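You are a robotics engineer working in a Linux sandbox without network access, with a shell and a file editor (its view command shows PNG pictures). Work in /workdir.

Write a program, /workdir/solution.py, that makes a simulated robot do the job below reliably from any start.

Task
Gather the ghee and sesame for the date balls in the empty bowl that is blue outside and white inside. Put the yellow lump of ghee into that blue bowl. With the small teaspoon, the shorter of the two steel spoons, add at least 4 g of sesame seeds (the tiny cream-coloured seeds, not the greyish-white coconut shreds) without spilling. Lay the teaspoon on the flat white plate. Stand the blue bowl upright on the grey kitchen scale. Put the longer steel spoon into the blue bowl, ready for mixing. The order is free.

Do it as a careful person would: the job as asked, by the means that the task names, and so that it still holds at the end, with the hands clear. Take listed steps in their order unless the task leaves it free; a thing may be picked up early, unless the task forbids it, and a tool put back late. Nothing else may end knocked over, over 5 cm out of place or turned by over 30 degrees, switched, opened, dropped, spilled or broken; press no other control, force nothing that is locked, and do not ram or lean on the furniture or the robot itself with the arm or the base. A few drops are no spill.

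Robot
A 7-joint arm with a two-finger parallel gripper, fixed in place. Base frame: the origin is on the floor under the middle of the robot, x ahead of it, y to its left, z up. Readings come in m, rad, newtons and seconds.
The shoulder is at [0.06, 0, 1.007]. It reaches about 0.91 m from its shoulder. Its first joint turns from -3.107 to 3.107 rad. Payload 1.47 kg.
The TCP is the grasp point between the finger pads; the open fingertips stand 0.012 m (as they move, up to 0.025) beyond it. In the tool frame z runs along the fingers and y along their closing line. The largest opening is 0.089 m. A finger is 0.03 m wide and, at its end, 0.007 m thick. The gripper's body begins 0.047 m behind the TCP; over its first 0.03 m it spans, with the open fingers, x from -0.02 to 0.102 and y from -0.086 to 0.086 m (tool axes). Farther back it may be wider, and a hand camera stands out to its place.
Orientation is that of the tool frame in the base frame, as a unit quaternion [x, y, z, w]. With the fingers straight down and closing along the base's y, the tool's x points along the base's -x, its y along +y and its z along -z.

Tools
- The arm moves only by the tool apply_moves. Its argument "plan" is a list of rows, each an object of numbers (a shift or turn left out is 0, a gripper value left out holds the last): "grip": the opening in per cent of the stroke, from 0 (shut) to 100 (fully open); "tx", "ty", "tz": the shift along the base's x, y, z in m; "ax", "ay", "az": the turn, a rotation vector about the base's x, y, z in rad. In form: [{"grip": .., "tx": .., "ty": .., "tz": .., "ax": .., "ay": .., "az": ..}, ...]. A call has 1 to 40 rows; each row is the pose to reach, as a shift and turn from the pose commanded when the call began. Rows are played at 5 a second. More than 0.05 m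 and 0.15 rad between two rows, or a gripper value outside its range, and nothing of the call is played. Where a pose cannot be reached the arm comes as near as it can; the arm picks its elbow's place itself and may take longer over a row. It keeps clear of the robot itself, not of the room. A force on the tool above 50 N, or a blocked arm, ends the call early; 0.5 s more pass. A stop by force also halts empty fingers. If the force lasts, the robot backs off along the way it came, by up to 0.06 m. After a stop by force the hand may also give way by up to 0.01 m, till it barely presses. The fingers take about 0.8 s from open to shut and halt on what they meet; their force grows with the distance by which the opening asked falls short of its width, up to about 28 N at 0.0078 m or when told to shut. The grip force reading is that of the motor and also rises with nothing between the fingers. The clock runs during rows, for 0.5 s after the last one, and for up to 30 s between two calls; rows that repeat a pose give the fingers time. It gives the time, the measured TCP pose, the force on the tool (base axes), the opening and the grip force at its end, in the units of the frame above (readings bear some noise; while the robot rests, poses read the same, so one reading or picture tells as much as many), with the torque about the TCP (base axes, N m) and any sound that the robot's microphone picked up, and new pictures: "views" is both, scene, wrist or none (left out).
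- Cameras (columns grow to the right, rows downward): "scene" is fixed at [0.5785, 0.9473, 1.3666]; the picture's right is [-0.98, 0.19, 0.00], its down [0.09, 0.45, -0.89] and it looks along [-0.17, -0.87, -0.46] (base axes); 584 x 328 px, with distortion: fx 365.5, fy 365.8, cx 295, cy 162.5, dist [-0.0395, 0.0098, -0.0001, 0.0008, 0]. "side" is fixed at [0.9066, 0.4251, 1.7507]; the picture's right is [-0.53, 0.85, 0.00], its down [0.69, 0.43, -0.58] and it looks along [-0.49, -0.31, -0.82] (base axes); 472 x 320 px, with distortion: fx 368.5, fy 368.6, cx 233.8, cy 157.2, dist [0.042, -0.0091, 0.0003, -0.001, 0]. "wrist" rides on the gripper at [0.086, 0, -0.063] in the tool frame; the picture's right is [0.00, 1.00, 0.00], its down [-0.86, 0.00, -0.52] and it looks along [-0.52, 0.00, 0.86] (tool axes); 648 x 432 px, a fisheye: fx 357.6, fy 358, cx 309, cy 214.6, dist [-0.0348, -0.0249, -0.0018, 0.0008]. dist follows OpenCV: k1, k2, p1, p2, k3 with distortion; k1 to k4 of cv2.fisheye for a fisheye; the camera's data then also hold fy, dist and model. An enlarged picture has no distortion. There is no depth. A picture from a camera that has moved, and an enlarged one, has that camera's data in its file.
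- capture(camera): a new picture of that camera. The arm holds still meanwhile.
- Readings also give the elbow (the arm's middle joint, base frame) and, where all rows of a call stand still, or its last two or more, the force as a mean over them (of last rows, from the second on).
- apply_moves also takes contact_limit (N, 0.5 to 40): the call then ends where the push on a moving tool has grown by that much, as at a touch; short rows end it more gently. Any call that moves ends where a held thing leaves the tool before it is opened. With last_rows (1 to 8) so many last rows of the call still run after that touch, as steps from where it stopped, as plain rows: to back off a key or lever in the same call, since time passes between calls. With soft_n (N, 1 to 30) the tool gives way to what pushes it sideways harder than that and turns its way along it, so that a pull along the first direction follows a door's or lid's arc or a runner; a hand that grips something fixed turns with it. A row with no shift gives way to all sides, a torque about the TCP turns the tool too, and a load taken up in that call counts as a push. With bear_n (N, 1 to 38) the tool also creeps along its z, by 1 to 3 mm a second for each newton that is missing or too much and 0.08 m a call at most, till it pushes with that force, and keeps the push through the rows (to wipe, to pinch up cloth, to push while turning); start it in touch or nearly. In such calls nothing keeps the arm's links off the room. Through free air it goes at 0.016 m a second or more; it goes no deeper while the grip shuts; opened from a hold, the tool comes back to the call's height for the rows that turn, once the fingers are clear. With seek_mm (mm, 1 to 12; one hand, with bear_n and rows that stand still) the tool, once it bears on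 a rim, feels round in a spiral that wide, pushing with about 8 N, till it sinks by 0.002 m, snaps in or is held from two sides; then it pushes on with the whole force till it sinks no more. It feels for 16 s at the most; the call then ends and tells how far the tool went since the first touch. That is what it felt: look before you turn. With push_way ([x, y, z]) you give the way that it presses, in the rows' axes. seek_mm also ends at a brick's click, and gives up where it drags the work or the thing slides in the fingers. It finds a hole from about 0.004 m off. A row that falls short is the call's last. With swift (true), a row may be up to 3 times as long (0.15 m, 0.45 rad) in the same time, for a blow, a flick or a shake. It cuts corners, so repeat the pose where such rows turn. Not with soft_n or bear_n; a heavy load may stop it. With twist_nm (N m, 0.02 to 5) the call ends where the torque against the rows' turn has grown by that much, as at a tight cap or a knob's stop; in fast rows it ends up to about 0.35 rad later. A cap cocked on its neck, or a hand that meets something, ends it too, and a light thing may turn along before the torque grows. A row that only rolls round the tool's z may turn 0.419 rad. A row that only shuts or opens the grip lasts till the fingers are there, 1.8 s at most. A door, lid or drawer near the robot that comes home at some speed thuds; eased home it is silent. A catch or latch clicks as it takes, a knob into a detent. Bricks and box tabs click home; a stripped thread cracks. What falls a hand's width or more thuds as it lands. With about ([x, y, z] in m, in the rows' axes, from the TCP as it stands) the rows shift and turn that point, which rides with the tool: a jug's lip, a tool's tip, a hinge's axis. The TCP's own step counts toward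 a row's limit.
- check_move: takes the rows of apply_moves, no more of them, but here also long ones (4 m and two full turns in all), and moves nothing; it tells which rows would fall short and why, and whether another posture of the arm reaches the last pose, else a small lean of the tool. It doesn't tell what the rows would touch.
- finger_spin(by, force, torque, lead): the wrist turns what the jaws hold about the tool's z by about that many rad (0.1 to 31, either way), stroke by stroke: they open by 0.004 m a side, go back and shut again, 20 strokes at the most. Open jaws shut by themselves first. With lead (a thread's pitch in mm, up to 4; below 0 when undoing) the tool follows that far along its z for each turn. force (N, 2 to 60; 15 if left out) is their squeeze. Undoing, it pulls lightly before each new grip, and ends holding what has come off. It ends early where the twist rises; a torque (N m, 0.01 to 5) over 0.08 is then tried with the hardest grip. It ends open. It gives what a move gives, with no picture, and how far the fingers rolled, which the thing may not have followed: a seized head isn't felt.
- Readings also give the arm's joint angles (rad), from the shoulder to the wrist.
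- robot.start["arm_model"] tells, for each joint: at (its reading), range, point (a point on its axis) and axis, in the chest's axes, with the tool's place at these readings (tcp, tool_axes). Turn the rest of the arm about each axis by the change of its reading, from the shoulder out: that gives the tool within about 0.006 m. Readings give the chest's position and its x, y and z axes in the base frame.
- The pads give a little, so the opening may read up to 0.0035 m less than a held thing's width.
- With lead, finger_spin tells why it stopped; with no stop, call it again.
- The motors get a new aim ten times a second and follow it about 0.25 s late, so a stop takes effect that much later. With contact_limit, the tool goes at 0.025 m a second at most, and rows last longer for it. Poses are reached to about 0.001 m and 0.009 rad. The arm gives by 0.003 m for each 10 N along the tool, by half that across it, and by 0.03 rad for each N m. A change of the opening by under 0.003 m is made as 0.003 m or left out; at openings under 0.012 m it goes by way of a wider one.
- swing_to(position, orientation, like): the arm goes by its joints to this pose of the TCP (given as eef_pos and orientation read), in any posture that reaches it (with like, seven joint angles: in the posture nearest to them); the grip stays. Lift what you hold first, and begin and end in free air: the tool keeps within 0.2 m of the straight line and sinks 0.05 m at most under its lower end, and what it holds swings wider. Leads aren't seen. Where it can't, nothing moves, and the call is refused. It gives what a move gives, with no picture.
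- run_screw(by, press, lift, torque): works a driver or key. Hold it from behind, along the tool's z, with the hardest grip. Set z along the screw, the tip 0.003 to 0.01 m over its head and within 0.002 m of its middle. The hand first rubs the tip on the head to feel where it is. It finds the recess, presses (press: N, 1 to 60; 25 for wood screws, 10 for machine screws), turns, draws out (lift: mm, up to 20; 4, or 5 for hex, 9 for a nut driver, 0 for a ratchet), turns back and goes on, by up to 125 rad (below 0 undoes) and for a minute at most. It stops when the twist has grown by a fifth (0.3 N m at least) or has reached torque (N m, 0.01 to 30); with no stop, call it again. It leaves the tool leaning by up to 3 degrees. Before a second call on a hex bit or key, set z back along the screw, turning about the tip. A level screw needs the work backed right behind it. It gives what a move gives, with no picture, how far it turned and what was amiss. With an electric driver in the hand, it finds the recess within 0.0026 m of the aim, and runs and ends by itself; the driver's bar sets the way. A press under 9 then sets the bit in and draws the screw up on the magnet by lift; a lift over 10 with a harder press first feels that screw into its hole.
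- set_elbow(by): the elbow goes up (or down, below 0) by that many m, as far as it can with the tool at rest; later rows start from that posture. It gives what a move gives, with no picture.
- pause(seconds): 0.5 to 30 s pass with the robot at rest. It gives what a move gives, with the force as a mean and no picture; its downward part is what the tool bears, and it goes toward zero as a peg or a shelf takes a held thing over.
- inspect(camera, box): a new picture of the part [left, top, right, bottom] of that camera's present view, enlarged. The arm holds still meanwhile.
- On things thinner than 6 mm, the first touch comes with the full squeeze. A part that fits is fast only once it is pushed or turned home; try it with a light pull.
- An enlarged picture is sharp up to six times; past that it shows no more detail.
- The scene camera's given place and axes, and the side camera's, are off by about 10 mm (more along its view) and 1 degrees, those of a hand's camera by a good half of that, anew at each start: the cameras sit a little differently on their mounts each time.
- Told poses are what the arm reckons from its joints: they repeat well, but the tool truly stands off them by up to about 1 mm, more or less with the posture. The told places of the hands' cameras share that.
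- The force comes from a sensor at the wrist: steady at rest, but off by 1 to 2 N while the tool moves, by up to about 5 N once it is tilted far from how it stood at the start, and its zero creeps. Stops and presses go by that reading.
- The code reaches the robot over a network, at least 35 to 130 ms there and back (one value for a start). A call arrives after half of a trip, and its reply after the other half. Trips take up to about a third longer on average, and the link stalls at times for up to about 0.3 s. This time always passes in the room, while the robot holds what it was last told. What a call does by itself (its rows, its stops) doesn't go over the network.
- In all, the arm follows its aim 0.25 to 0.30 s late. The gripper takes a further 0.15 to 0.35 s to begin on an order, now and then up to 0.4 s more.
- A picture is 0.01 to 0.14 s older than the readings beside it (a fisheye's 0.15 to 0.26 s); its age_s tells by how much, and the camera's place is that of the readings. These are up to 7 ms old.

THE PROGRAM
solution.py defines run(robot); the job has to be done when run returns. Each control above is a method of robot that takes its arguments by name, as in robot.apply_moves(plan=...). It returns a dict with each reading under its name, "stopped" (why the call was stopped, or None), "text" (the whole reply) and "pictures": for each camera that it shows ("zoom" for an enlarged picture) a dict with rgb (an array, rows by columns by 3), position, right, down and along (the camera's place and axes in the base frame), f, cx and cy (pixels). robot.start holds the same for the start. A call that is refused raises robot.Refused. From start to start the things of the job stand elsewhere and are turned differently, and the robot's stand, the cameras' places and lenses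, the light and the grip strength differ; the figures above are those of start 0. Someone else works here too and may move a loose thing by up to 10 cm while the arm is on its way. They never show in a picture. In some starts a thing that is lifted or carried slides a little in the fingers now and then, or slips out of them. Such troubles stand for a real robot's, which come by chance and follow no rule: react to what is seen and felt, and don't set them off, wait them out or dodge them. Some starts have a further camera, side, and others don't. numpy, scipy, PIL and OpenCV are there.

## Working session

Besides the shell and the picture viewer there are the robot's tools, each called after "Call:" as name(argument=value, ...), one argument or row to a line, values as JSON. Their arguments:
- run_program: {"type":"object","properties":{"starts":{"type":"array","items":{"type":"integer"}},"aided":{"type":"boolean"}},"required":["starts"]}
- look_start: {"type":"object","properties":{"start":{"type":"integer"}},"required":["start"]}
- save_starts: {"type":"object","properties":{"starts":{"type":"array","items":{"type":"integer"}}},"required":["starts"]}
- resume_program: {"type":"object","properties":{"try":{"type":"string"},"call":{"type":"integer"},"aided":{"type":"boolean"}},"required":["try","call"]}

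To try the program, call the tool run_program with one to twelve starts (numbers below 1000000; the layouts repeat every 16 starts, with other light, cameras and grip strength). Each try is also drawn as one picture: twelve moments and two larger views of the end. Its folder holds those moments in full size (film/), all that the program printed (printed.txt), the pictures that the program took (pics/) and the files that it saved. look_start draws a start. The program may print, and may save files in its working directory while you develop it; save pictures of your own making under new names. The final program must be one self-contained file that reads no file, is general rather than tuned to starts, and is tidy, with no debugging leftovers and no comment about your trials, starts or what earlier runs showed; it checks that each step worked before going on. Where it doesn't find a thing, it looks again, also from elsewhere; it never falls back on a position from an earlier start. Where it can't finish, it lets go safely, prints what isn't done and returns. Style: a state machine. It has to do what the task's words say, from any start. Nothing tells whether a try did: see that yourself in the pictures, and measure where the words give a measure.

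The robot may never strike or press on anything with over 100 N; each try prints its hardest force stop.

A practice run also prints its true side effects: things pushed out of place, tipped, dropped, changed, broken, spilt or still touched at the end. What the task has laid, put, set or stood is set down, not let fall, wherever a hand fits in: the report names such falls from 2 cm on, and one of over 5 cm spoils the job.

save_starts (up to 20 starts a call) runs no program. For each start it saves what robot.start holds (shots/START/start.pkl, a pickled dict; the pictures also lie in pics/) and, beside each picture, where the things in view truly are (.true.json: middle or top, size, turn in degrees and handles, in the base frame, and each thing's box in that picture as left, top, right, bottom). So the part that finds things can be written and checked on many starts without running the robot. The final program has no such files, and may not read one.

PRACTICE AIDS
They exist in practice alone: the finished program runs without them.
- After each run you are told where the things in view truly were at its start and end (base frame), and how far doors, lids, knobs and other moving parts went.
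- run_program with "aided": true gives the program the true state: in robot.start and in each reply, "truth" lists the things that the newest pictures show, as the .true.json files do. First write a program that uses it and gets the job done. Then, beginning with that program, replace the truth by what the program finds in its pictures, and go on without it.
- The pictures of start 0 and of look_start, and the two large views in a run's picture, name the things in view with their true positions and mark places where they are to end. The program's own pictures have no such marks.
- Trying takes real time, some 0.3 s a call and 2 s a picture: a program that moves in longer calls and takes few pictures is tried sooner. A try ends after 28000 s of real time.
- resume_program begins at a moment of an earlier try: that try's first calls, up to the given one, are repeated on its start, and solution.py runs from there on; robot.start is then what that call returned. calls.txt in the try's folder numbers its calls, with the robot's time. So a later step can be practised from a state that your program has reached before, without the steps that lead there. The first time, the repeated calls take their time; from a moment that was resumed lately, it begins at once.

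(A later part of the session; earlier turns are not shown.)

```bash
cd /workdir; cat dev/src/20_arm* dev/src/30_view*
```

```text
# ---------------------------------------------------------------- the arm

class Kinematics:
    """Tells which poses the arm reaches with its elbow up and its joints off their ends."""

    FREE = [0, 1, 3, 4, 5, 6]
    LOW = np.array([-1.2, -1.5, 0.0, 0.70, -2.2, 0.20, -2.80])
    HIGH = np.array([1.7, 1.6, 0.0, 2.88, 2.2, 2.90, 2.80])

    def __init__(self, start):
        model = start["arm_model"]
        chest = pose_of(start["chest position"], np.array(start["chest axes"]).T)
        self.zero = np.array(model["at"])
        self.points = transform(chest, model["point"])
        axes = np.array(model["axis"]) @ chest[:3, :3].T
        self.axes = axes / np.linalg.norm(axes, axis=1, keepdims=True)
        tool_axes = Rotation.from_matrix(np.array(model["tool_axes"]).T).as_matrix()
        self.tool = chest @ pose_of(model["tcp"], tool_axes)
        self.shoulder = self.points[0]

    def azimuth(self, point):
        return bearing(np.asarray(point) - self.shoulder)

    def forward(self, joints):
        """The tool's pose and its Jacobian."""
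        link, points, axes = np.eye(4), [], []
        for point, axis, angle in zip(self.points, self.axes, joints - self.zero):
            points.append(transform(link, point))
            axes.append(link[:3, :3] @ axis)
            turn = rotation(axis * angle)
            link = link @ pose_of(point - turn @ point, turn)
        tool = link @ self.tool
        return tool, np.vstack([np.cross(axes, tool[:3, 3] - points).T, np.transpose(axes)])

    def solve(self, pose):
        """Joint angles for a pose, or None where it is out of comfortable reach."""
        wrist = transform(pose, [0, 0, -0.25])
        if np.linalg.norm(wrist - self.shoulder) > 0.73:
            return None
        azimuth = self.azimuth(wrist)
        twist = wrap(azimuth - hand_angles(pose[:3, :3])[0])
        joints = np.array([azimuth, 0.2, 0.0, 1.6, 0.0, 1.2, twist])
        for _ in range(25):
            tool, jacobian = self.forward(joints)
            turn = cv2.Rodrigues(pose[:3, :3] @ tool[:3, :3].T)[0].ravel()
            error = np.r_[pose[:3, 3] - tool[:3, 3], turn]
            if np.abs(error).max() < 3e-4:
                joints[6] = wrap(joints[6])
                return joints if np.all((joints >= self.LOW) & (joints <= self.HIGH)) else None
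            free = jacobian[:, self.FREE]
            step = free.T @ np.linalg.solve(free @ free.T + 1e-5 * np.eye(6), error)
            joints[self.FREE] += step * min(1.0, 0.5 / np.abs(step).max())
            joints[3] = max(joints[3], 0.5)
        return None

    def reaches(self, *poses):
        return all(self.solve(pose) is not None for pose in poses)

    def between(self, start, end, fraction, delay=0.0):
        """A pose on the way, with the hand turning round the side on which the wrist can.

        Its lean changes only after the share of the way that `delay` gives.
        """
        a, b = hand_angles(start[:3, :3]), hand_angles(end[:3, :3])
        for angles, pose in ((a, start), (b, end)):
            azimuth = self.azimuth(pose[:3, 3])
            angles[0] = azimuth + wrap(angles[0] - azimuth)
        if abs(wrap(b[0] - a[0])) < 0.3:
            b[0] = a[0] + wrap(b[0] - a[0])
        position = start[:3, 3] + fraction * (end[:3, 3] - start[:3, 3])
        leaning = max(fraction - delay, 0) / (1 - delay)
        return pose_of(position, hand_axes(*(a + [fraction, leaning, leaning] * (b - a))))

    def passes(self, *poses):
        """Whether the arm can go through these poses one after the other."""
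        return self.reaches(*poses) and all(
            self.reaches(self.between(a, b, fraction))
            for a, b in zip(poses, poses[1:]) if pose_error(a, b)[0] + pose_error(a, b)[1] > 0.25
            for fraction in (0.25, 0.5, 0.75))

    def raised(self, pose, z):
        """The pose lifted to at least this height and drawn in as far as the reach asks."""
        position = at_height(pose[:3, 3], max(z, pose[2, 3]))
        inward = -heading(self.azimuth(position))
        for distance in np.arange(0.0, 0.3, 0.015):
            candidate = pose_of(position + distance * inward, pose[:3, :3])
            if self.reaches(candidate):
                return candidate
        return pose_of(position, pose[:3, :3])


class Arm:
    """Motions in absolute poses on top of the robot's relative rows."""

    ROW_TIME = 0.2
    SWING_HEIGHT = COUNTER + 0.19

    def __init__(self, robot):
        self.robot = robot
        self.reading = robot.start
        self.kin = Kinematics(robot.start)

    @property
    def pose(self):
        axes = Rotation.from_quat(self.reading["orientation"]).as_matrix()
        return pose_of(self.reading["eef_pos"], axes)

    @property
    def position(self):
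        return np.array(self.reading["eef_pos"])

    @property
    def gap(self):
        return self.reading["finger_gap"]

    @property
    def squeeze(self):
        return self.reading["grip_force"]

    def play(self, poses, gap=None, **options):
        """Play one row for each pose. Returns why the motion was stopped, or None."""
        for first in range(0, len(poses), 40):
            origin, rows = self.pose, []
            for pose in poses[first:first + 40]:
                values = np.r_[pose[:3, 3] - origin[:3, 3],
                               rotation_vector(pose[:3, :3] @ origin[:3, :3].T)]
                rows.append(dict(zip(("tx", "ty", "tz", "ax", "ay", "az"), map(float, values))))
                if gap is not None:
                    rows[-1]["grip"] = float(np.clip(100 * gap / STROKE, 0, 100))
            self.reading = self.robot.apply_moves(plan=rows, **options)
            if self.reading["stopped"]:
                return self.reading["stopped"]
        return None

    def rows(self, waypoints, speed, turn_speed):
        """Poses for the rows of one smooth motion from here through the waypoints."""
        samples = [self.pose]
        for end in waypoints:
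            start = samples[-1]
            samples += [self.kin.between(start, end, f) for f in np.linspace(0, 1, 9)[1:]]
        steps = np.array([pose_error(a, b) for a, b in zip(samples, samples[1:])])
        clock = np.r_[0, np.cumsum(np.max(steps / [speed, turn_speed], axis=1) + 1e-6)]
        count = math.ceil(clock[-1] / self.ROW_TIME) + 2
        pace = np.minimum(np.minimum(np.arange(1, count + 1), np.arange(count, 0, -1)), 3)
        index = np.interp(np.cumsum(pace) / pace.sum() * clock[-1], clock, np.arange(len(clock)))
        whole = np.minimum(index.astype(int), len(samples) - 2)
        return [self.kin.between(samples[k], samples[k + 1], i - k) for k, i in zip(whole, index)]

    def move(self, *waypoints, speed=0.2, turn_speed=0.65, gap=None):
        """Go through free air; a stop or a miss of the last pose is trouble."""
        rows = self.rows(waypoints, speed, turn_speed)
        stopped = self.play(rows + rows[-1:], gap)
        if stopped:
            raise Trouble(stopped)
        distance, angle = pose_error(self.pose, waypoints[-1])
        if distance > 0.008 or angle > 0.05:
            raise Trouble("the arm fell short of its aim")

    def feel(self, *waypoints, force=3.0, speed=0.025):
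        """Go slowly and stop at a touch. Returns whether something was touched."""
        stopped = self.play(self.rows(waypoints, speed, 0.25), contact_limit=force)
        if stopped and "left the tool" in stopped:
            raise Trouble(stopped)
        return bool(stopped)

    def grip(self, gap):
        self.play([self.pose] * 2, gap)

    def travel(self, pose, gap=None):
        """Bring the empty hand to a pose by way of the free air above the things."""
        if self.position[2] < self.SWING_HEIGHT - 0.01:
            self.play(self.rows([self.kin.raised(self.pose, self.SWING_HEIGHT)], 0.2, 0.65))
        above = self.kin.raised(pose, self.SWING_HEIGHT)
        joints = self.kin.solve(above)
        if joints is None:
            raise Trouble("the place is out of reach")
        try:
            self.reading = self.robot.swing_to(
                position=above[:3, 3].tolist(), like=joints.tolist(),
                orientation=Rotation.from_matrix(above[:3, :3]).as_quat().tolist())
        except self.robot.Refused:
            self.move(above)
        if self.reading["stopped"]:
            raise Trouble(self.reading["stopped"])
        self.move(pose, gap=gap)


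# ---------------------------------------------------------------- pictures

def slope_of(image, blur):
    smooth = cv2.GaussianBlur(image, (0, 0), blur)
    return np.dstack(np.gradient(smooth)[::-1]) * np.float32(blur + 0.5)


def lookup(image, pixels):
    grid = pixels.astype(np.float32).reshape(-1, pixels.shape[-2], 2)
    values = cv2.remap(image, grid, None, cv2.INTER_LINEAR)
    return values.reshape(pixels.shape[:-1] + image.shape[2:])


class View:
    """One picture of the hand camera; maps between points in the room and its pixels."""

    def __init__(self, picture, hand, gap, mount=np.eye(4), cast=np.ones(3)):
        self.picture, self.hand, self.gap = picture, hand, gap
        self.rgb = (picture["rgb"] / cast).astype(np.float32)
        axes = np.column_stack([picture[name] for name in ("right", "down", "along")])
        self.told = pose_of(picture["position"], Rotation.from_matrix(axes).as_matrix())
        self.pose = self.told @ mount
        self.focal = np.array([picture["f"], picture.get("fy", picture["f"])])
        self.centre = np.array([picture["cx"], picture["cy"]])
        self.fisheye = picture.get("model") == "fisheye"
        self.shade = np.log(self.rgb.mean(axis=2) + 25)
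        self.clear = self.clear_pixels()
        for finger in finger_points(gap, margin=0.002):
            self.hide(transform(hand, finger))
        self.slopes = {blur: slope_of(self.shade, blur) for blur in (0.8, 2.0)}

    def project(self, points):
        local = (np.asarray(points) - self.pose[:3, 3]) @ self.pose[:3, :3]
        across = np.linalg.norm(local[..., :2], axis=-1) + 1e-9
        angle = np.minimum(np.arctan2(across, local[..., 2]), 1.3)
        if self.fisheye:
            radius = angle * np.polyval(np.r_[self.picture["dist"][::-1], 1], angle ** 2)
        else:
            radius = np.tan(angle)
        return self.centre + self.focal * local[..., :2] * (radius / across)[..., None]

    def clear_pixels(self):
        """Where the picture shows the room rather than its own border or the lens's."""
        clear = np.zeros(self.shade.shape, np.float32)
        cv2.circle(clear, tuple(self.centre.astype(int)), int(0.92 * self.focal[0]), 1, -1)
        return cv2.erode(clear, np.ones((5, 5)), borderValue=0)

    def hide(self, points):
        """Pass over the part of the picture that a body round these points covers."""
        pixels = np.clip(self.project(points), -4000, 4000).astype(np.int32)
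        cv2.fillConvexPoly(self.clear, cv2.convexHull(pixels), 0)

    def without(self, edges):
        """A copy that passes over these closed lines of the room."""
        view = copy.copy(self)
        lines = [np.clip(self.project(edge), -4000, 4000).astype(np.int32) for edge in edges]
        view.clear = cv2.polylines(self.clear.copy(), lines, True, 0, 7)
        return view

    def sample(self, image, points):
        """The image's values where these points of the room appear."""
        return lookup(image, self.project(points))

    def sees(self, points):
        return self.sample(self.clear, points) > 0.99

    def colours(self, points):
        """The colours of those points that are in view."""
        return self.sample(self.rgb, points)[self.sees(points)]


class Grid:
    """A level square of points; sampling a view on it gives a picture from straight above."""

    def __init__(self, centre, half, step):
        self.step = step
        offsets = step * np.arange(-round(half / step), round(half / step) + 1)
        x, y = np.meshgrid(offsets, offsets)
        self.points = np.asarray(centre) + np.dstack([x, y, np.zeros_like(x)])


def calibrate(views):
    """The camera's true seat on the hand: the one that makes the views agree on the worktop."""
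    centre = np.mean([view.pose[:3, 3] for view in views], axis=0)
    grid = Grid(at_height(centre, COUNTER), 0.5, 0.0015)
    maps = []
    for view in views:
        shade = view.sample(view.shade, grid.points)
        bright = cv2.dilate(cv2.GaussianBlur(shade, (0, 0), 2), np.ones((7, 7))) > math.log(125)
        steep = np.linalg.norm(grid.points - view.pose[:3, 3], axis=2) < 1.45 * (
            view.pose[2, 3] - COUNTER)
        grain = cv2.GaussianBlur(shade, (0, 0), 1) - cv2.GaussianBlur(shade, (0, 0), 6)
        maps.append((grain, view.sees(grid.points) & steep & ~bright))
    size, play, matches = 13, 13, []
    for a, b in itertools.combinations(range(len(views)), 2):
        shared = cv2.erode((maps[a][1] & maps[b][1]).astype(np.uint8),
                           np.ones((2 * size + 1,) * 2), borderValue=0)
        for row, column in 18 * np.argwhere(shared[::18, ::18]):
            if min(row, column) < size + play or max(row, column) >= len(shared) - size - play:
                continue
            patch = maps[a][0][row - size:row + size + 1, column - size:column + size + 1]
            field = maps[b][0][row - size - play:row + size + play + 1,
                               column - size - play:column + size + play + 1]
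            likeness = cv2.matchTemplate(field, patch, cv2.TM_CCOEFF_NORMED)
            _, best, _, (x, y) = cv2.minMaxLoc(likeness)
            if best > 0.6 and 0 < min(x, y) and max(x, y) < 2 * play:
                shift = [x - play + peak_offset(likeness[y, x - 1:x + 2]),
                         y - play + peak_offset(likeness[y - 1:y + 2, x]), 0]
                point = grid.points[row, column]
                matches.append(((views[a], point), (views[b], point + grid.step * np.array(shift))))
    if len(matches) < 30:
        return None
    told = np.array([[view.told for view, _ in match] for match in matches])
    rays = np.array([[(point - view.pose[:3, 3]) @ view.pose[:3, :3] for view, point in match]
                     for match in matches])

    def mount(values):
        return pose_of(values[:3], rotation(values[3:]))

    def residuals(values):
        cameras = told @ mount(values)
        way = np.einsum("...ij,...j", cameras[..., :3, :3], rays)
        hits = cameras[..., :3, 3] + way * ((COUNTER - cameras[..., 2, 3]) / way[..., 2])[..., None]
        prior = values / [0.03, 0.03, 0.03, 0.05, 0.05, 0.05]
        return np.r_[(hits[:, 0] - hits[:, 1])[:, :2].ravel() / 0.0006, prior]

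    fit = least_squares(residuals, np.zeros(6), loss="soft_l1", x_scale=0.01)
    fit = least_squares(residuals, fit.x, loss="cauchy", x_scale=0.01)
    return mount(fit.x) if np.mean(np.abs(fit.fun) < 2) > 0.6 else None


def peak_offset(three):
    """Where a parabola through three neighbouring values has its top."""
    return 0.5 * (three[0] - three[2]) / min(three[0] - 2 * three[1] + three[2], -1e-9)


def colour_cast(views):
    """How the camera shows white, taken from the lightest surfaces that are not burnt out."""
    colours = np.vstack([view.rgb[::3, ::3].reshape(-1, 3) for view in views])
    colours = colours[colours.max(axis=1) < 245]
    white = np.median(colours[colours.min(axis=1) > np.percentile(colours.min(axis=1), 96)], axis=0)
    return white / white.mean()
```

```bash
cd /workdir; cat dev/src/40_outline* dev/src/50_things*
```

```text
# ---------------------------------------------------------------- outlines

Sighting = namedtuple("Sighting", "pose score")


class Outline:
    """The edge of a thing in its own frame, run round anticlockwise as seen from above.

    `lighter` tells that the thing is lighter than what lies round it, `least` how much of
    the edge has to be in view for a full score, `rolls` the ways in which it may rest.
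    """

    def __init__(self, corners, turns=1, lighter=True, least=0.5, count=120, rolls=(0,)):
        corners = np.vstack([corners, corners[:1]])
        length = np.r_[0, np.cumsum(np.linalg.norm(np.diff(corners, axis=0), axis=1))]
        stations = np.linspace(0, length[-1], count, endpoint=False)
        self.points, self.ahead = (
            np.column_stack([np.interp(s % length[-1], length, c) for c in corners.T])
            for s in (stations, stations + 0.001))
        self.turns, self.lighter, self.least, self.rolls = turns, lighter, least, rolls
        self.faint = 0.08 if lighter else 0.03
        self.steps = (0.002, 0.002, 0.0007 * (len(rolls) > 1), 0, 0, 0.03 * (turns > 1))

    def evidence(self, view, poses, blur=0.8):
        """For each pose and edge point: how well the picture shows it, and whether it could."""
        pixels, ahead = (view.project(sweep(poses, points)) for points in (self.points, self.ahead))
        along = ahead - pixels
        along /= np.linalg.norm(along, axis=-1, keepdims=True) + 1e-9
        slope = lookup(view.slopes[blur], pixels)
        inward = slope[..., 0] * along[..., 1] - slope[..., 1] * along[..., 0]
        if not self.lighter:
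            inward = np.abs(inward) - np.abs(np.sum(slope * along, axis=-1))
        clear = lookup(view.clear, pixels)
        return clear * inward / (np.linalg.norm(slope, axis=-1) + self.faint), clear

    def score(self, views, poses, blur=0.8):
        """The mean evidence; an edge that is mostly hidden counts for less."""
        shown, clear = np.mean([self.evidence(view, poses, blur) for view in views], axis=0)
        return shown.mean(axis=-1) / np.maximum(clear.mean(axis=-1), self.least)

    def fit(self, views, pose, steps, pivot=np.zeros(3)):
        """Climb to the best pose nearby. Steps: shifts along and turns about the own axes."""
        choices = [(-step, 0, step) if step else (0,) for step in steps]
        moves = np.array(list(itertools.product(*choices)))
        for scale, blur in ((1, 2.0), (0.5, 2.0), (0.25, 0.8), (0.12, 0.8), (0.06, 0.8)):
            nudges = np.tile(np.eye(4), (len(moves), 1, 1))
            nudges[:, :3, :3] = Rotation.from_rotvec(scale * moves[:, 3:]).as_matrix()
            nudges[:, :3, 3] = scale * moves[:, :3] + pivot - nudges[:, :3, :3] @ pivot
            for _ in range(5):
                scores = self.score(views, pose @ nudges, blur)
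                if scores.max() <= scores[len(moves) // 2]:
                    break
                pose = pose @ nudges[scores.argmax()]
        return Sighting(pose, float(self.score(views, pose)))

    def guesses(self, view, centre, half, count, lie=np.eye(4)):
        """Rough poses round a centre for the thing as it lies, turned any way; the best first."""
        step, points, ahead = 0.002, transform(lie, self.points), transform(lie, self.ahead)
        size, level = 1.2 * np.abs(points[:, :2]).max(), points[:, 2].mean()
        grid = Grid(centre + level * UP, half + size, step)
        camera = view.pose[:3, 3] - centre
        slope = slope_of(view.sample(view.shade, grid.points), 0.8).view(np.complex64)[..., 0]
        slope *= view.sees(grid.points)
        shape = (cv2.getOptimalDFTSize(len(slope)),) * 2
        spectra = {power: fft2((slope / (np.abs(slope) + faint)) ** power, shape)
                   for power, faint in ((1, 0.08), (2, 0.03))}

        def correlate(cells, inward, power):
            stencil = np.zeros(shape, np.complex64)
            np.add.at(stencil, (cells.imag.astype(int), cells.real.astype(int)), inward ** power)
            return ifft2(spectra[power] * fft2(stencil).conj()).real[:len(slope), :len(slope)]

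        def flattened(points):
            """Where the points show on the grid, from its middle, as complex numbers."""
            rays = points - camera
            return (camera + rays * (level - camera[2]) / rays[:, 2:]) @ [1, 1j, 0]

        # Each third of a shiny thing may be lighter or darker than what lies round it.
        thirds = np.array_split(np.argsort(points[:, 0]), 3)
        best, yaws = np.full(slope.shape, -np.inf), np.zeros(slope.shape)
        for yaw in np.linspace(0, 2 * math.pi, self.turns, endpoint=False):
            here, further = (flattened(each @ attitude(yaw).T) for each in (points, ahead))
            cells, inward = np.rint(here / step), 1j * np.exp(1j * np.angle(further - here))
            if self.lighter:
                match = correlate(cells, inward, 1)
            else:
                match = correlate(cells, inward, 2) + 0.7 * sum(
                    np.abs(correlate(cells[part], inward[part], 1)) for part in thirds)
            yaws[match > best] = yaw
            best = np.maximum(best, match)
        best[np.abs(grid.points - centre)[..., :2].max(axis=2) > half] = -np.inf
        for _ in range(count):
            cell = np.unravel_index(best.argmax(), best.shape)
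            yield pose_of(grid.points[cell] - level * UP, attitude(yaws[cell])) @ lie
            best[np.linalg.norm(grid.points - grid.points[cell], axis=2) < 0.25 * size] = -np.inf

    def settle(self, view, guess):
        """The best fit near a level pose, among the ways in which the thing may rest."""
        middle = self.points[:, 2].mean() * UP
        fits = [self.fit([view], guess @ pose_of(middle - axes @ middle, axes), self.steps)
                for axes in (attitude(0, 0, roll) for roll in self.rolls)]
        return max(fits, key=lambda fit: fit.score + 0.6 * fit.pose[2, 2])

    def search(self, view, centre, half, count=3, last=None):
        """The likeliest level places round a centre, the last known one among them; best first."""
        guesses = list(self.guesses(view, centre, half, count))
        if last is not None and apart(last[:3, 3], centre) < half:
            guesses.append(pose_of(at_height(last[:3, 3], centre[2]), attitude(bearing(last[:3, 0]))))
        return sorted((self.settle(view, guess) for guess in guesses), key=lambda fit: -fit.score)


def shared_line(first, second):
    """Origin, yaw and pitch of the x axis on which two (camera place, pose) guesses agree."""
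    (eye, pose), (other_eye, other) = first, second
    ray = pose[:3, 3] - eye
    normal = np.cross(other[:3, 3] - other_eye, other[:3, 0])
    along = np.cross(np.cross(ray, pose[:3, 0]), normal)
    along *= np.sign(along @ pose[:3, 0]) / (np.linalg.norm(along) + 1e-12)
    if apart(eye, other_eye) < 0.02 or min(along @ pose[:3, 0], along @ other[:3, 0]) < 0.9:
        return None
    depth = (other_eye - eye) @ normal / (ray @ normal + 1e-12)
    return eye + depth * ray, bearing(along), -math.asin(along[2])


def ring(radius, height, count=72):
    angles = np.linspace(0, 2 * math.pi, count, endpoint=False)
    return np.array([radius * heading(angle) + height * UP for angle in angles])


def disc(radius, height):
    return np.vstack([ring(r, height, 48) for r in np.linspace(radius / 8, radius, 8)])


# ---------------------------------------------------------------- the things

class Thing:
    """Something on the worktop. Its pose is where it was last seen, or None.

    `find` looks for it round a centre that lies at the height of its foot, `body` holds points
    on its surface and `clearance` tells how far points keep from it.
    """

    def __init__(self, name):
        self.name, self.pose = name, None

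    @property
    def position(self):
        return self.pose[:3, 3]

    def hide_in(self, view, pose):
        view.hide(transform(pose, 1.06 * self.body))

    def expected(self, sighting):
        """Whether it shows where it was last seen or left; there less evidence will do."""
        return self.pose is not None and apart(sighting.pose[:3, 3], self.position) < 0.015

    def find(self, view, centre, half):
        for sighting in self.outline.search(view, centre, half, last=self.pose):
            if (sighting.score > 0.72 * self.convincing and self.expected(sighting)
                    or sighting.score > self.convincing and self.looks_right(view, *sighting)):
                return Sighting(pose_of(at_height(sighting.pose[:3, 3], centre[2]),
                                        sighting.pose[:3, :3]), sighting.score)
        return None


class Dish(Thing):
    convincing = 0.58

    def __init__(self, name, radius, height, floor):
        super().__init__(name)
        self.radius, self.height, self.floor = radius, height, floor
        self.outline = Outline(ring(radius, height + 0.0005), least=0.4)
        self.body = np.vstack([ring(share * radius, level * height, 16)
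                               for share, level in ((0.5, 0), (0.7, 0.3), (0.85, 0.52), (1, 1))])

    def clearance(self, points):
        local = points - self.position
        return np.maximum(np.hypot(local[..., 0], local[..., 1]) - self.radius,
                          local[..., 2] - self.height)

    def surface(self, points, margin):
        """The greatest height of its inside within a margin of each point, else the worktop's."""
        reach = np.linalg.norm((points - self.position)[..., :2], axis=-1)
        share = np.clip((reach + margin) / self.radius, 0.45, 1)
        wall = (self.height - self.floor) * ((share - 0.45) / 0.55) ** 2
        return np.where(reach < self.radius + margin, self.position[2] + self.floor + wall, COUNTER)


class Plate(Dish):
    def __init__(self):
        super().__init__("plate", 0.100, 0.020, 0.005)

    def looks_right(self, view, pose, score):
        """White from its brim to well inside."""
        inner, brim = (view.colours(transform(pose, ring(r, 0.012))) for r in (0.055, 0.09))
        return min(len(inner), len(brim)) > 8 and np.median(inner) > 0.7 * np.median(brim) > 60


class BlueBowl(Dish):
    WHITE_RADIUS = 0.074

    def __init__(self):
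        super().__init__("blue bowl", 0.075, 0.068, 0.009)
        self.outline = Outline(ring(self.WHITE_RADIUS, self.height + 0.0005), least=0.4)

    def looks_right(self, view, pose, score):
        """Blue along its rim."""
        rings = transform(pose, [ring(r, self.height) for r in np.arange(0.072, 0.082, 0.001)])
        red, _, blue = np.moveaxis(view.sample(view.rgb, rings), -1, 0)
        blueness = ((blue - red) / (blue + red + 20)).max(axis=0)[view.sees(rings).all(axis=0)]
        return len(blueness) > 8 and np.percentile(blueness, 75) > 0.1


class SmallBowl(Dish):
    """One of the bowls of ingredients; `find` picks out the one with the sesame."""

    SEED_LEVEL = 0.040

    def __init__(self, name, pose=None):
        super().__init__(name, 0.058, 0.049, 0.03)
        self.pose, self.rivals = pose, []

    def creaminess(self, view, pose):
        """How evenly light and how warm the content shows, measured against the white rim."""
        content = view.colours(transform(pose, disc(0.036, self.SEED_LEVEL)))
        rim = view.colours(transform(pose, ring(0.055, self.height - 0.001)))
        if len(content) < 100 or len(rim) < 20:
            return 0.0
        content = content / np.percentile(rim, 80, axis=0)
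        red, green, blue = np.median(content, axis=0)
        return np.percentile(content.mean(axis=1), 15) + min((red - blue) / green, 0.3)

    def bowls(self, view, centre, half):
        """The small bowls round a centre, each scored by the creaminess of its content."""
        return [Sighting(rim.pose, 2.0 if self.expected(rim) else self.creaminess(view, rim.pose))
                for rim in self.outline.search(view, centre, half, count=9)
                if rim.score > (0.4 if self.expected(rim) else 0.58)
                and all(dish.clearance(rim.pose[:3, 3]) > 0
                        for dish in self.rivals if dish.pose is not None)]

    def find(self, view, centre, half):
        best = max(self.bowls(view, centre, half), key=lambda bowl: bowl.score, default=None)
        return best if best and best.score > 0.99 else None


class Scale(Thing):
    """Its x runs from the display toward the far end."""

    HALF = np.array([0.110, 0.085])
    height = 0.018
    PAN = np.array([0.015, 0.0, height])
    convincing = 0.5

    def __init__(self):
        super().__init__("scale")
        corners = ring(0.018, self.height, 32) @ attitude(0.01).T
        corners[:, :2] += np.sign(corners[:, :2]) * (self.HALF - 0.018)
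        self.outline = Outline(corners, turns=90, least=0.35, count=160)

    def looks_right(self, view, pose, score):
        """An even grey inside its edge."""
        top = view.colours(transform(pose, self.outline.points * [0.85, 0.85, 1]))
        return len(top) > 20 and np.ptp(np.median(top, axis=0)) < 0.2 * np.median(top)

    def find(self, view, centre, half):
        sighting = super().find(view, centre, half)
        if sighting is None:
            return None
        poses = [sighting.pose, sighting.pose @ pose_of(np.zeros(3), attitude(math.pi))]
        if self.pose is not None:
            return Sighting(max(poses, key=lambda p: p[:3, 0] @ self.pose[:3, 0]), sighting.score)
        panel = np.array([(x, y, self.height) for x in np.arange(-0.1, -0.06, 0.002)
                          for y in np.arange(-0.065, 0.065, 0.002)])
        ends = [view.colours(transform(pose, panel)) for pose in poses]
        if min(map(len, ends)) < 0.6 * len(panel):
            return None
        darkest = [np.percentile(end.mean(axis=1), 2) for end in ends]
        return Sighting(poses[np.argmin(darkest)], sighting.score)

    def clearance(self, points):
        local = (points - self.position) @ self.pose[:3, :3]
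        return np.maximum((np.abs(local[..., :2]) - self.HALF).max(axis=-1),
                          local[..., 2] - self.height)

    def surface(self, points, margin):
        return COUNTER + self.height * (self.clearance(points * [1, 1, 0]) < margin)


class Ghee(Thing):
    RADIUS, HEIGHT = 0.028, 0.033

    def __init__(self):
        super().__init__("ghee")
        self.body = np.vstack([ring(self.RADIUS, 0, 12), ring(self.RADIUS, 0.015, 12),
                               ring(0.6 * self.RADIUS, self.HEIGHT, 12)])

    def find(self, view, centre, half):
        """A round patch of clear yellow and of the lump's size."""
        grid = Grid(centre + UP * self.HEIGHT / 2, half + 2 * self.RADIUS, 0.0015)
        colours = cv2.GaussianBlur(view.sample(view.rgb, grid.points), (0, 0), 1)
        red, green, blue = np.moveaxis(colours + 1, -1, 0)
        yellow = (blue < 0.78 * green) & (green > 0.76 * red) & (green > 60) & view.sees(grid.points)
        yellow = cv2.morphologyEx(yellow.astype(np.uint8), cv2.MORPH_CLOSE, np.ones((3, 3)))
        yellow = cv2.morphologyEx(yellow, cv2.MORPH_OPEN, np.ones((7, 7)))
        found = []
        for contour in cv2.findContours(yellow, cv2.RETR_EXTERNAL, cv2.CHAIN_APPROX_NONE)[0]:
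            patch = cv2.fillConvexPoly(np.zeros_like(yellow), cv2.convexHull(contour), 1) > 0
            size = patch.sum() * grid.step ** 2 / (math.pi * self.RADIUS ** 2)
            middle = at_height(grid.points[patch].mean(axis=0), centre[2])
            r, g, b = np.median(colours[patch], axis=0)
            pure = g > 100 and b < 0.72 * g and g - b > 0.655 * (r - b) and 0.55 < size < 1.7
            sighting = Sighting(pose_of(middle, np.eye(3)), min(size, 1 / size))
            if np.abs(middle - centre).max() < half and (
                    pure or sighting.score > 0.4 and self.expected(sighting)):
                found.append(sighting)
        return max(found, key=lambda sighting: sighting.score, default=None)


class Spoon(Thing):
    """Its x runs toward the tip, from the point under its middle where it lies on a top."""

    # Distance from the tip, half width and height of the edge, as shares of the length.
    EDGE = np.array([
        (0.000, 0.025, 0.064), (0.021, 0.054, 0.063), (0.057, 0.079, 0.062), (0.107, 0.098, 0.061),
        (0.164, 0.105, 0.061), (0.214, 0.099, 0.066), (0.264, 0.077, 0.072), (0.300, 0.049, 0.079),
        (0.321, 0.021, 0.084), (0.386, 0.016, 0.093), (0.460, 0.018, 0.087), (0.604, 0.024, 0.057),
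        (0.746, 0.031, 0.029), (0.820, 0.033, 0.016), (0.929, 0.035, 0.014), (0.971, 0.032, 0.018),
        (0.993, 0.018, 0.021), (1.000, 0.004, 0.021)])
    convincing = 0.55

    def __init__(self, name, length, grip_share):
        super().__init__(name)
        self.length, self.grip_share, self.other = length, grip_share, None
        left = length * (self.EDGE * [-1, 1, 1] + [0.5, 0, 0]) * [0.996, 1, 1] - [0, 0.0003, 0]
        corners = np.vstack([left, left[::-1] * [1, -1, 1]])
        self.outline = Outline(corners, turns=120, lighter=False, least=0.6, rolls=(0, -0.25, 0.25))
        self.held_outline = Outline(corners, lighter=False, least=0.3, count=200)
        in_head = self.outline.points[:, 0] > self.spine(0.31)[0]
        self.head, self.handle = self.outline.points[in_head], self.outline.points[~in_head]
        self.handle_outline = Outline(self.handle, turns=120, lighter=False)
        self.tip = self.spine(0)
        self.body = np.vstack([self.outline.points[::4], self.spine(0.18) * [1, 1, 0]])

    def spine(self, share):
        """The point on the middle line at this share of the length from the tip."""
        return self.length * np.array(
            [0.5 - share, 0, np.interp(share, self.EDGE[:, 0], self.EDGE[:, 2])])

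    def tones(self, view, pose):
        """For points all over its hollow: how light and cream-coloured they show."""
        middle = self.spine(0.16)
        hollow = np.vstack([middle + (self.head - middle) * math.sqrt(share)
                            for share in np.linspace(0.02, 0.7, 14)])
        return view.sample(cv2.GaussianBlur(view.rgb, (0, 0), 1.5), transform(pose, hollow)) @ [1, 1, -1]

    def leans_in(self, view, bowl):
        """Whether it shows with its head down in the bowl and its handle over the rim."""
        axes, head, middle = attitude(0, 0.43), self.spine(0.16), bowl.position + 0.033 * UP
        for guess in self.outline.guesses(view, middle, 0.04, 3, pose_of(-axes @ head, axes)):
            pose, score = self.outline.fit([view], guess, (0.002, 0.002, 0.004, 0.08, 0.04, 0.02))
            if score > 0.42 and apart(transform(pose, head), middle) < 0.04:
                return True
        return False

    def tumbled(self, views, centre, half):
        """Poses that several views agree on, be it tilted, on its edge or up in a bowl.

        In a bowl only its handle may show. On its edge it is too thin to be told from other
        lines as surely, so that counts for less.
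        """
        def credit(poses, scores):
            return scores + 0.15 * (abs(poses[..., 2, 2]) - 1)

        lies = [(self.outline, pose_of(0.015 * UP, attitude(0, 0, roll))) for roll in (-1.4, 1.4)]
        lies += [(outline, pose_of(height * UP, attitude(0, pitch)))
                 for pitch, height in ((-0.4, 0.03), (0, 0.01), (0.3, 0.035), (0.6, 0.045))
                 for outline in (self.outline, self.handle_outline)]
        guesses = [(view.pose[:3, 3], guess) for view in views for outline, lie in lies
                   for guess in outline.guesses(view, at_height(centre, COUNTER), half, 3, lie)]
        lines = filter(None, itertools.starmap(shared_line, itertools.permutations(guesses, 2)))
        starts = [] if self.pose is None else [Sighting(self.pose, 1.0)]
        for origin, yaw, pitch in lines:
            if apart(origin, centre) < 2 * half and abs(origin[2] - COUNTER - 0.04) < 0.05:
                poses = np.array([pose_of(origin, attitude(yaw, pitch, roll))
                                  for roll in (-1.4, -0.4, 0, 0.4, 1.4)])
                scores = credit(poses, self.outline.score(views, poses, 2.0))
                starts.append(Sighting(poses[scores.argmax()], scores.max()))
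        for start in sorted(starts, key=lambda start: -start.score)[:15]:
            pose, score = self.outline.fit(views, start.pose, (0.002, 0.002, 0.002, 0.15, 0.04, 0.03))
            if any(self.is_steel(view, pose) for view in views):
                yield Sighting(pose, credit(pose, score))

    def is_steel(self, view, pose):
        steel = view.colours(transform(pose, [self.spine(s) for s in np.linspace(0.1, 0.95, 30)]))
        return len(steel) > 4 and np.ptp(np.median(steel, axis=0)) < 0.4 * np.median(steel)

    def hide_in(self, view, pose):
        for part in (self.head, self.handle):
            view.hide(transform(pose, part * [1.03, 1.2, 1]))

    def looks_right(self, view, pose, score):
        """With its head in view, steel grey, and no better seen as the other spoon."""
        if view.sees(transform(pose, self.head)).mean() < 0.6 or not self.is_steel(view, pose):
            return False
        outward = np.cross(self.outline.ahead - self.outline.points, UP) / 0.001
        ground = view.colours(transform(pose, self.outline.points + 0.007 * outward))
        dark, light = np.percentile(ground.mean(axis=1) + 25, (20, 80))
        if score < 0.64 and light > 2 * dark:
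            return False
        return self.other.outline.search(view, pose[:3, 3], 0.04, count=1)[0].score < score
```

```bash
cd /workdir; cat dev/src/60_kitchen* dev/src/70_hand*
```

```text
# ---------------------------------------------------------------- looking round

class Eye:
    """The hand camera."""

    def __init__(self, arm):
        self.arm = arm
        self.mount, self.cast = np.eye(4), np.ones(3)
        self.seat = inverse(arm.pose) @ self.view(arm.robot.start["pictures"]["wrist"]).pose

    def view(self, picture):
        return View(picture, self.arm.pose, self.arm.gap, self.mount, self.cast)

    def look(self):
        return self.view(self.arm.robot.capture(camera="wrist")["pictures"]["wrist"])

    def look_from_above(self, point, distance, twist=0.0, slant=0.0):
        """Take the empty hand to where the camera faces the point, and look.

        With no slant the camera looks straight down, as far as the arm's reach allows.
        """
        for pitch in sorted((0.05, 0.2, 0.35, 0.54, 0.7, 0.85, 1.0),
                            key=lambda pitch: abs(pitch - 0.54 - slant)):
            axes = hand_axes(self.arm.kin.azimuth(point) + twist, pitch)
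            pose = pose_of(point - axes @ (self.seat[:3, 3] + distance * self.seat[:3, 2]), axes)
            if self.arm.kin.reaches(pose):
                self.arm.travel(pose, STROKE)
                break
        return self.look()

    def calibrate(self, views):
        """Learn the camera's seat and colour cast; returns the views set right."""
        mount = calibrate(views)
        if mount is not None:
            self.mount = mount
        self.cast = colour_cast(views)
        return [View(view.picture, view.hand, view.gap, self.mount, self.cast) for view in views]


class Kitchen:
    """What is known of the worktop: where things stand, and what room they leave."""

    # Views of the worktop: the azimuth and distance from the shoulder of the point looked at,
    # the hand's twist and the camera's distance. Two low ones pin down the camera's seat.
    NEAR_VIEWS = ((1.0, 0.53, 0.0, 0.42), (0.65, 0.50, 1.2, 0.42), (0.3, 0.50, -1.2, 0.42),
                  (-0.05, 0.55, 0.0, 0.42))
    LOW_VIEWS = ((0.5, 0.50, 1.5, 0.22), (0.5, 0.50, -1.5, 0.22))
    FAR_VIEWS = ((-0.45, 0.55, 0.0, 0.42), (0.05, 0.70, 0.5, 0.42), (0.5, 0.38, 0.0, 0.42),
                 (0.5, 0.68, -0.5, 0.42), (0.9, 0.70, 0.0, 0.42), (1.3, 0.50, 0.0, 0.42))

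    def __init__(self, eye):
        self.eye = eye
        self.plate, self.bowl, self.scale, self.ghee = Plate(), BlueBowl(), Scale(), Ghee()
        self.sesame = SmallBowl("sesame")
        self.teaspoon = Spoon("teaspoon", 0.140, grip_share=0.585)
        self.long_spoon = Spoon("long spoon", 0.189, grip_share=0.5)
        self.teaspoon.other, self.long_spoon.other = self.long_spoon, self.teaspoon
        self.sesame.rivals = [self.plate, self.bowl]
        self.other_bowls = []

    def view_over(self, azimuth, reach, twist, distance):
        point = at_height(self.eye.arm.kin.shoulder + reach * heading(azimuth), COUNTER)
        return self.eye.look_from_above(point, distance, twist)

    def survey(self):
        """Look over the worktop and note where each thing shows best."""
        places = self.NEAR_VIEWS[:2] + self.LOW_VIEWS + self.NEAR_VIEWS[2:]
        views = self.eye.calibrate([self.view_over(*place) for place in places])
        for thing in (self.plate, self.scale, self.bowl, self.ghee, self.teaspoon, self.long_spoon):
            sightings = [self.sight(thing, view, view.pose[:3, 3], 0.3) for view in views]
            best = max(filter(None, sightings), key=lambda s: s.score, default=None)
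            thing.pose = best.pose if best else None
        self.sort_bowls(views)

    def sort_bowls(self, views):
        """Note the small bowls in these views and look closely into the creamiest for sesame."""
        self.sesame.pose, self.other_bowls = None, []
        bowls = [bowl for view in views
                 for bowl in self.sesame.bowls(view, at_height(view.pose[:3, 3], COUNTER), 0.3)]
        for pose, _ in sorted(bowls, key=lambda bowl: -bowl.score):
            if all(apart(pose[:3, 3], bowl.position) > 0.08 for bowl in self.other_bowls):
                self.other_bowls.append(SmallBowl("small bowl", pose))
        for bowl in self.other_bowls[:3]:
            view = self.eye.look_from_above(bowl.position, 0.26)
            sighting = self.sight(self.sesame, view, bowl.position, 0.1)
            if sighting:
                self.sesame.pose = sighting.pose
                self.other_bowls.remove(bowl)
                return True
        return False

    def dishes(self):
        known = [dish for dish in (self.plate, self.bowl, self.sesame) if dish.pose is not None]
        return known + [bowl for bowl in self.other_bowls
                        if all(dish.clearance(bowl.position) > 0 for dish in known)]

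    def obstacles(self, spare=()):
        return [thing for thing in self.dishes() + [self.scale]
                if thing.pose is not None and thing not in spare]

    def dishes_under(self, thing):
        return [dish for dish in self.dishes() if self.holds(dish, thing, dish.radius)]

    def surface(self, points, margin=0.0):
        """The height of the worktop, or of what stands on it, under each point."""
        heights = np.full(points.shape[:-1], COUNTER)
        for thing in self.obstacles():
            heights = np.maximum(heights, thing.surface(points, margin))
        return heights

    def edges(self):
        return [transform(thing.pose, thing.outline.points) for thing in self.obstacles()]

    def knows_places(self):
        return all(t.pose is not None for t in (self.plate, self.bowl, self.sesame, self.scale))

    def holds(self, base, thing, within):
        """Whether the thing was last seen this near to the middle of the base."""
        return (base.pose is not None and thing.pose is not None
                and apart(thing.position, base.position) < within)

    def ghee_offset(self, bowl):
        """Where the ghee lies from the middle of a bowl, as seen from above, if it is in there."""
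        inside = self.holds(bowl, self.ghee, 0.05)
        return at_height(self.ghee.position - bowl.position, 0) if inside else np.zeros(3)

    def support(self, thing, point):
        """The height of what the thing would stand on at this point."""
        if isinstance(thing, (Ghee, Spoon)):
            for dish in (self.plate, self.bowl):
                if dish.pose is not None and apart(point, dish.position) < 0.6 * dish.radius:
                    return dish.position[2] + dish.floor
        if thing is not self.scale and self.scale.pose is not None:
            if self.scale.clearance(at_height(point, COUNTER)) < 0:
                return COUNTER + self.scale.height
        return COUNTER

    def sight(self, thing, view, point, half):
        """Find a thing that stands level, at the height of what it stands on there."""
        if isinstance(thing, Spoon):
            view = view.without(self.edges())
        height = self.support(thing, point) if half < 0.2 else COUNTER
        sighting = thing.find(view, at_height(point, height), half)
        if sighting:
            found = sighting.pose[:3, 3]
            if abs(self.support(thing, found) - height) > 0.002:
                sighting = thing.find(view, at_height(found, self.support(thing, found)), 0.03)
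        if sighting and isinstance(thing, Spoon) and not self.could_rest(thing, sighting.pose, 0.005):
            return None
        return sighting

    def could_rest(self, spoon, pose, sunk):
        """Whether a spoon in this pose is borne at both ends, and sunk no deeper than given.

        Face up it may lie on food; on its edge it has to touch what is known to be there.
        """
        body, front = transform(pose, spoon.body), spoon.body[:, 0] > 0.01
        gaps, most = body[:, 2] - self.surface(body), 0.008 + 0.016 * abs(pose[2, 2])
        return gaps.min() > -sunk and max(gaps[front].min(), gaps[~front].min()) < most

    def spot(self, thing, view, half=0.13):
        """Look for a thing near its last place. Returns whether it was seen."""
        sighting = self.sight(thing, view, thing.position, half)
        if sighting:
            thing.pose = sighting.pose
        return bool(sighting)

    def seek(self, thing, near=None):
        """Look for a thing with the empty hand: over its likeliest place, then everywhere."""
        if thing.pose is not None:
            near = thing.position
        if thing is self.sesame:
            found = any(self.sort_bowls([self.view_over(*place) for place in places])
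                        for places in (self.NEAR_VIEWS, self.FAR_VIEWS))
        else:
            sighting = next(filter(None, self.sightings(thing, near)), None)
            found, thing.pose = bool(sighting), sighting and sighting.pose
        if not found:
            raise Trouble(f"the {thing.name} is nowhere to be seen")

    def sightings(self, thing, near):
        """What closer looks show of a thing: at its likeliest place, then wherever it may be."""
        if near is not None:
            yield self.look_closely(thing, near)
        for place in self.NEAR_VIEWS + self.FAR_VIEWS:
            view = self.view_over(*place)
            glimpse = thing.find(view, at_height(view.pose[:3, 3], COUNTER), 0.3)
            if glimpse:
                yield self.look_closely(thing, glimpse.pose[:3, 3])
        if isinstance(thing, Spoon):
            yield from (self.look_closely(thing, dish.position) for dish in self.obstacles())

    def look_closely(self, thing, point):
        """Look from above and from two sides; the views together show a spoon that has tumbled."""
        views = []
        for twist, slant in ((0.0, 0.0), (2.1, -0.4), (-2.1, -0.4)):
            views.append(self.eye.look_from_above(at_height(point, COUNTER + 0.02), 0.3, twist, slant))
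            sighting = self.sight(thing, views[-1], point, 0.16)
            if sighting:
                return sighting
        if not isinstance(thing, Spoon):
            return None
        fits = thing.tumbled([view.without(self.edges()) for view in views], point, 0.08)
        return max((fit for fit in fits if fit.score > 0.35 and self.could_rest(thing, fit.pose, 0.02)
                    and (thing.other.pose is None or pose_error(fit.pose, thing.other.pose)[0] > 0.03)),
                   key=lambda fit: fit.score - apart(fit.pose[:3, 3], point), default=None)

    def rests_on(self, thing, base, within):
        """Look afresh at both: whether the thing lies this near to the middle of its base."""
        inward = -0.05 * heading(self.eye.arm.kin.azimuth(base.position))
        view = self.eye.look_from_above(base.position + inward, 0.32)
        if self.spot(thing, view):
            thing.hide_in(view, thing.pose)
        else:
            self.seek(thing)
        if not self.spot(base, view):
            self.seek(base)
        return self.holds(base, thing, within)

    def leans_in(self, spoon, bowl):
        """Look afresh, from up to three sides: whether the spoon leans in the bowl."""
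        for twist in (0.0, 1.0, -1.0):
            view = self.eye.look_from_above(bowl.position, 0.33, twist)
            if self.spot(bowl, view) and spoon.leans_in(view, bowl):
                return True
        return False

    def clearance(self, points, spare=()):
        """How far these points keep from the dishes and the scale, but for those spared."""
        return min((thing.clearance(points).min() for thing in self.obstacles(spare)), default=1.0)

    def headroom(self, points, spare):
        """How far each set of points has to rise to pass over the worktop and the things near it."""
        floor = np.full(points.shape[:-1], COUNTER + 0.003)
        for thing in self.obstacles(spare):
            near = thing.clearance(points * [1, 1, 0]) < 0.018
            floor = np.maximum(floor, near * (thing.position[2] + thing.height))
        return np.max(floor + 0.026 - points[..., 2], axis=-1)


# ---------------------------------------------------------------- taking and carrying

class Hand:
    """Takes, carries and sets down one thing at a time."""

    def __init__(self, arm, eye, kitchen):
        self.arm, self.kin, self.eye, self.kitchen = arm, arm.kin, eye, kitchen
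        self.load = None
        self.seat = None
        self.origin = None
        self.seeds = False
        self.grasps_tried = []

    def holding_at(self, pose):
        """The tool's pose that brings the load to this pose."""
        return pose @ inverse(self.seat)

    def facing(self, facing, place):
        """The tool's pose that brings the load to a place, turned only about the vertical."""
        axes = attitude(facing - hand_angles(self.arm.pose[:3, :3])[0]) @ self.load_pose[:3, :3]
        return self.holding_at(pose_of(place, axes))

    @property
    def load_pose(self):
        return self.arm.pose @ self.seat

    def choose(self, options, gap, spare=(), usable=bool):
        """From (cost, poses) options the cheapest that the arm can follow.

        Those that leave the hand little room cost more, and so do grasps that were tried before.
        """
        points = hand_points(gap)

        def cost(option):
            price, poses = option
            room = self.kitchen.clearance(np.vstack([transform(p, points) for p in poses]), spare)
            turn = pose_error(self.arm.pose, poses[0])[1]
            repeats = sum(np.all(np.less(pose_error(poses[-1], grasp), (0.009, 0.08)))
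                          for grasp in self.grasps_tried)
            return price + 400 * max(0.004 - room, 0) + 0.1 * min(turn, 0.5) + 0.7 * repeats

        for _, poses in sorted(options, key=cost):
            if self.kin.passes(*poses) and usable(poses):
                return poses
        raise Trouble("the place is out of reach")

    def approach(self, thing, plan):
        """Hover over a thing and look, till it stays where it was seen. Returns the grasp."""
        if thing.pose is None:
            self.kitchen.seek(thing)
        for _ in range(4):
            try:
                hover = plan()[0]
            except Trouble:
                thing.pose = None
                raise
            self.arm.travel(hover, STROKE)
            if not self.kitchen.spot(thing, self.eye.look()):
                place = thing.position
                self.kitchen.seek(thing)
                if apart(thing.position, place) > 0.012:
                    continue
                self.arm.travel(plan()[0], STROKE)
            hover, grasp = plan()
            distance, angle = pose_error(self.arm.pose, hover)
            if distance < 0.035 and angle < 0.35:
                self.grasps_tried.append(grasp)
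                return grasp
        raise Trouble(f"the {thing.name} was not where it had been seen")

    def reach_in(self, grasp, gap, slack=0.004):
        """Go down to a grasp; a touch may come only within the slack of its end."""
        self.arm.grip(gap)
        self.arm.move(drawn_back(grasp, 0.065))
        if self.arm.feel(grasp, force=3.5) and pose_error(self.arm.pose, grasp)[0] > slack:
            raise Trouble("the fingers met something on their way down")

    def take(self, thing):
        """Count the thing between the fingers as the load, and lift it a little."""
        self.load, self.seat = thing, inverse(self.arm.pose) @ thing.pose
        self.origin = self.out_from_under()
        self.arm.move(self.origin, self.kin.raised(self.origin, self.origin[2, 3] + 0.028), speed=0.06)

    def bulk(self):
        """Points on the hand and on its load, in the tool frame."""
        return np.vstack([transform(self.seat, self.load.body), hand_points(self.arm.gap)])

    def out_from_under(self):
        """The nearest pose at this height from which the load rises past the dishes' rims."""
        kitchen, points = self.kitchen, transform(self.arm.pose, self.bulk())
        bases = kitchen.dishes_under(self.load) + [kitchen.scale]
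        for distance, way in itertools.product(np.arange(0, 0.065, 0.005), ring(1, 0, 16)):
            if kitchen.clearance(points + distance * way, bases) > 0.002:
                return shifted(self.arm.pose, distance * way + min(distance, 0.002) * UP)
        return self.arm.pose

    def look_past_load(self):
        """A view with the load blanked out, after a check of how a bare spoon sits."""
        view = self.eye.look()
        if self.holds_spoon_by_edges() and not self.seeds:
            self.track_spoon(view)
        self.load.hide_in(view, self.load_pose)
        return view

    def route(self, end):
        """Waypoints to a pose that keep the load low: round the dishes rather than over them."""
        start, bulk, shares, options = self.arm.pose, self.bulk(), np.linspace(0, 1, 17), []
        aside = heading(bearing(end[:3, 3] - start[:3, 3]) + math.pi / 2)
        for delay in (0.0, 0.4, 0.7):
            straight = np.array([self.kin.between(start, end, share, delay) for share in shares])
            for swerve, bulge in itertools.product(np.linspace(-0.12, 0.12, 13), (0.6, 1.0, 1.7)):
                way = straight.copy()
                way[:, :3, 3] += np.outer(swerve * np.sin(math.pi * shares ** bulge), aside)
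                heights = way[:, 2, 3] + self.kitchen.headroom(sweep(way, bulk), [self.load])
                way[:, 2, 3] = maximum_filter1d(heights, 3)
                drop = (way @ self.seat)[:, 2, 3] - COUNTER
                options.append((np.mean(drop ** 2) + 0.002 * abs(swerve), [*way, end]))
        ways = [way for _, way in sorted(options, key=lambda option: option[0])]
        reachable = next((way for way in ways if self.kin.reaches(*way)), None)
        return reachable or [self.kin.raised(pose, COUNTER) for pose in ways[0]]

    def carry(self, end, speed=0.12):
        if pose_error(self.arm.pose, end)[0] < 0.02:
            self.arm.move(end, speed=speed)
        else:
            self.arm.move(*self.route(end), speed=speed, turn_speed=0.5)

    def bring(self, target, plan):
        """Carry the load to the first of the planned poses and look at the target from there,
        till both stay as they were seen. Returns the poses, set right by the last look."""
        for _ in range(4):
            place, seat = target.position, self.seat
            poses = plan()
            self.carry(poses[0])
            self.check_target(target)
            if apart(target.position, place) < 0.01 and pose_error(self.seat, seat)[1] < 0.1:
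                return [shifted(self.holding_at(pose @ seat), target.position - place)
                        for pose in poses]
        raise Trouble(f"the {target.name} was not where it had been seen")

    def check_target(self, target):
        """Find the target past the load; from higher up and nearer the robot if need be."""
        for _ in range(4):
            view = self.look_past_load()
            if self.kitchen.spot(target, view):
                return view
            inward = -0.03 * heading(self.kin.azimuth(self.arm.position))
            higher = self.kin.raised(shifted(self.arm.pose, inward), self.arm.position[2] + 0.045)
            self.arm.move(higher, speed=0.06)
        target.pose = None
        raise Trouble(f"the {target.name} is not where it was")

    def set_down(self, pose, force, overshoot=0.008):
        """Lower the load till it rests. One that has slid in the fingers touches early."""
        if self.arm.position[2] > pose[2, 3] + 0.035:
            self.arm.move(shifted(pose, 0.03 * UP), speed=0.06)
        for push in (force, force + 1):
            self.arm.feel(shifted(pose, -overshoot * UP), force=push, speed=0.015)
            if self.arm.position[2] < pose[2, 3] + 0.008:
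                break
        if self.arm.position[2] > pose[2, 3] + 0.027:
            raise Trouble(f"the {self.load.name} met something before it was down")

    def let_go(self, opening=0.016):
        """Open the fingers a little and draw them back."""
        self.load.pose, self.load = self.load_pose, None
        self.arm.grip(self.arm.gap + opening)
        self.arm.move(drawn_back(self.arm.pose, 0.06), speed=0.08)

    def track_spoon(self, view):
        """Find how the spoon now sits in the fingers. Returns whether it shows there."""
        outline, before, slides = self.load.held_outline, self.load_pose, []
        pinch = transform(inverse(self.seat), [0, 0, 0.017])
        for along, down, pitch in itertools.product(
                np.arange(-0.018, 0.019, 0.002), (0, 0.003), np.arange(-0.4, 0.81, 0.04)):
            axes = attitude(0, pitch)
            slides.append(before @ pose_of(pinch + axes @ ([along, 0, -down] - pinch), axes))
        likeliest = np.argsort(-outline.score([view], np.array(slides), 2.0))[:4]
        fits = [outline.fit([view], slides[k], (0.002, 0.0005, 0.0007, 0, 0.04, 0.03), pinch)
                for k in likeliest]
        fits.append(outline.fit([view], before, (0.0005, 0.0003, 0, 0, 0.01, 0.01), pinch))

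        def credit(fit):
            slip = np.linalg.norm(transform(fit.pose - before, pinch))
            return fit.score - 8 * slip - 0.25 * pose_error(fit.pose, before)[1]

        best = max(fits, key=credit)
        if best.score > 0.33:
            self.seat = inverse(self.arm.pose) @ best.pose
        return best.score > 0.33

    def holds_load(self):
        return self.load is not None and self.arm.gap > 0.0012 and self.arm.squeeze > 0.8

    def holds_spoon_by_edges(self):
        return isinstance(self.load, Spoon) and self.arm.gap > 0.0045

    def put_back(self):
        """Set the load down where it was taken."""
        self.carry(self.kin.raised(self.origin, self.origin[2, 3] + 0.03))
        self.arm.move(shifted(self.origin, 0.015 * UP), speed=0.06)
        self.put_down_here()

    def put_down_here(self):
        depth = transform(self.load_pose, self.load.body)[:, 2].min() - COUNTER + 0.005
        self.arm.feel(shifted(self.arm.pose, -depth * UP), force=3.0)
        self.let_go()

    def come_free(self):
        """Take the empty hand up and away."""
        self.load, self.seeds = None, False
        self.arm.grip(max(self.arm.gap + 0.012, 0.02))
        if self.arm.position[2] < COUNTER + 0.1:
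            self.arm.move(self.kin.raised(drawn_back(self.arm.pose, 0.05), COUNTER), speed=0.08)
```

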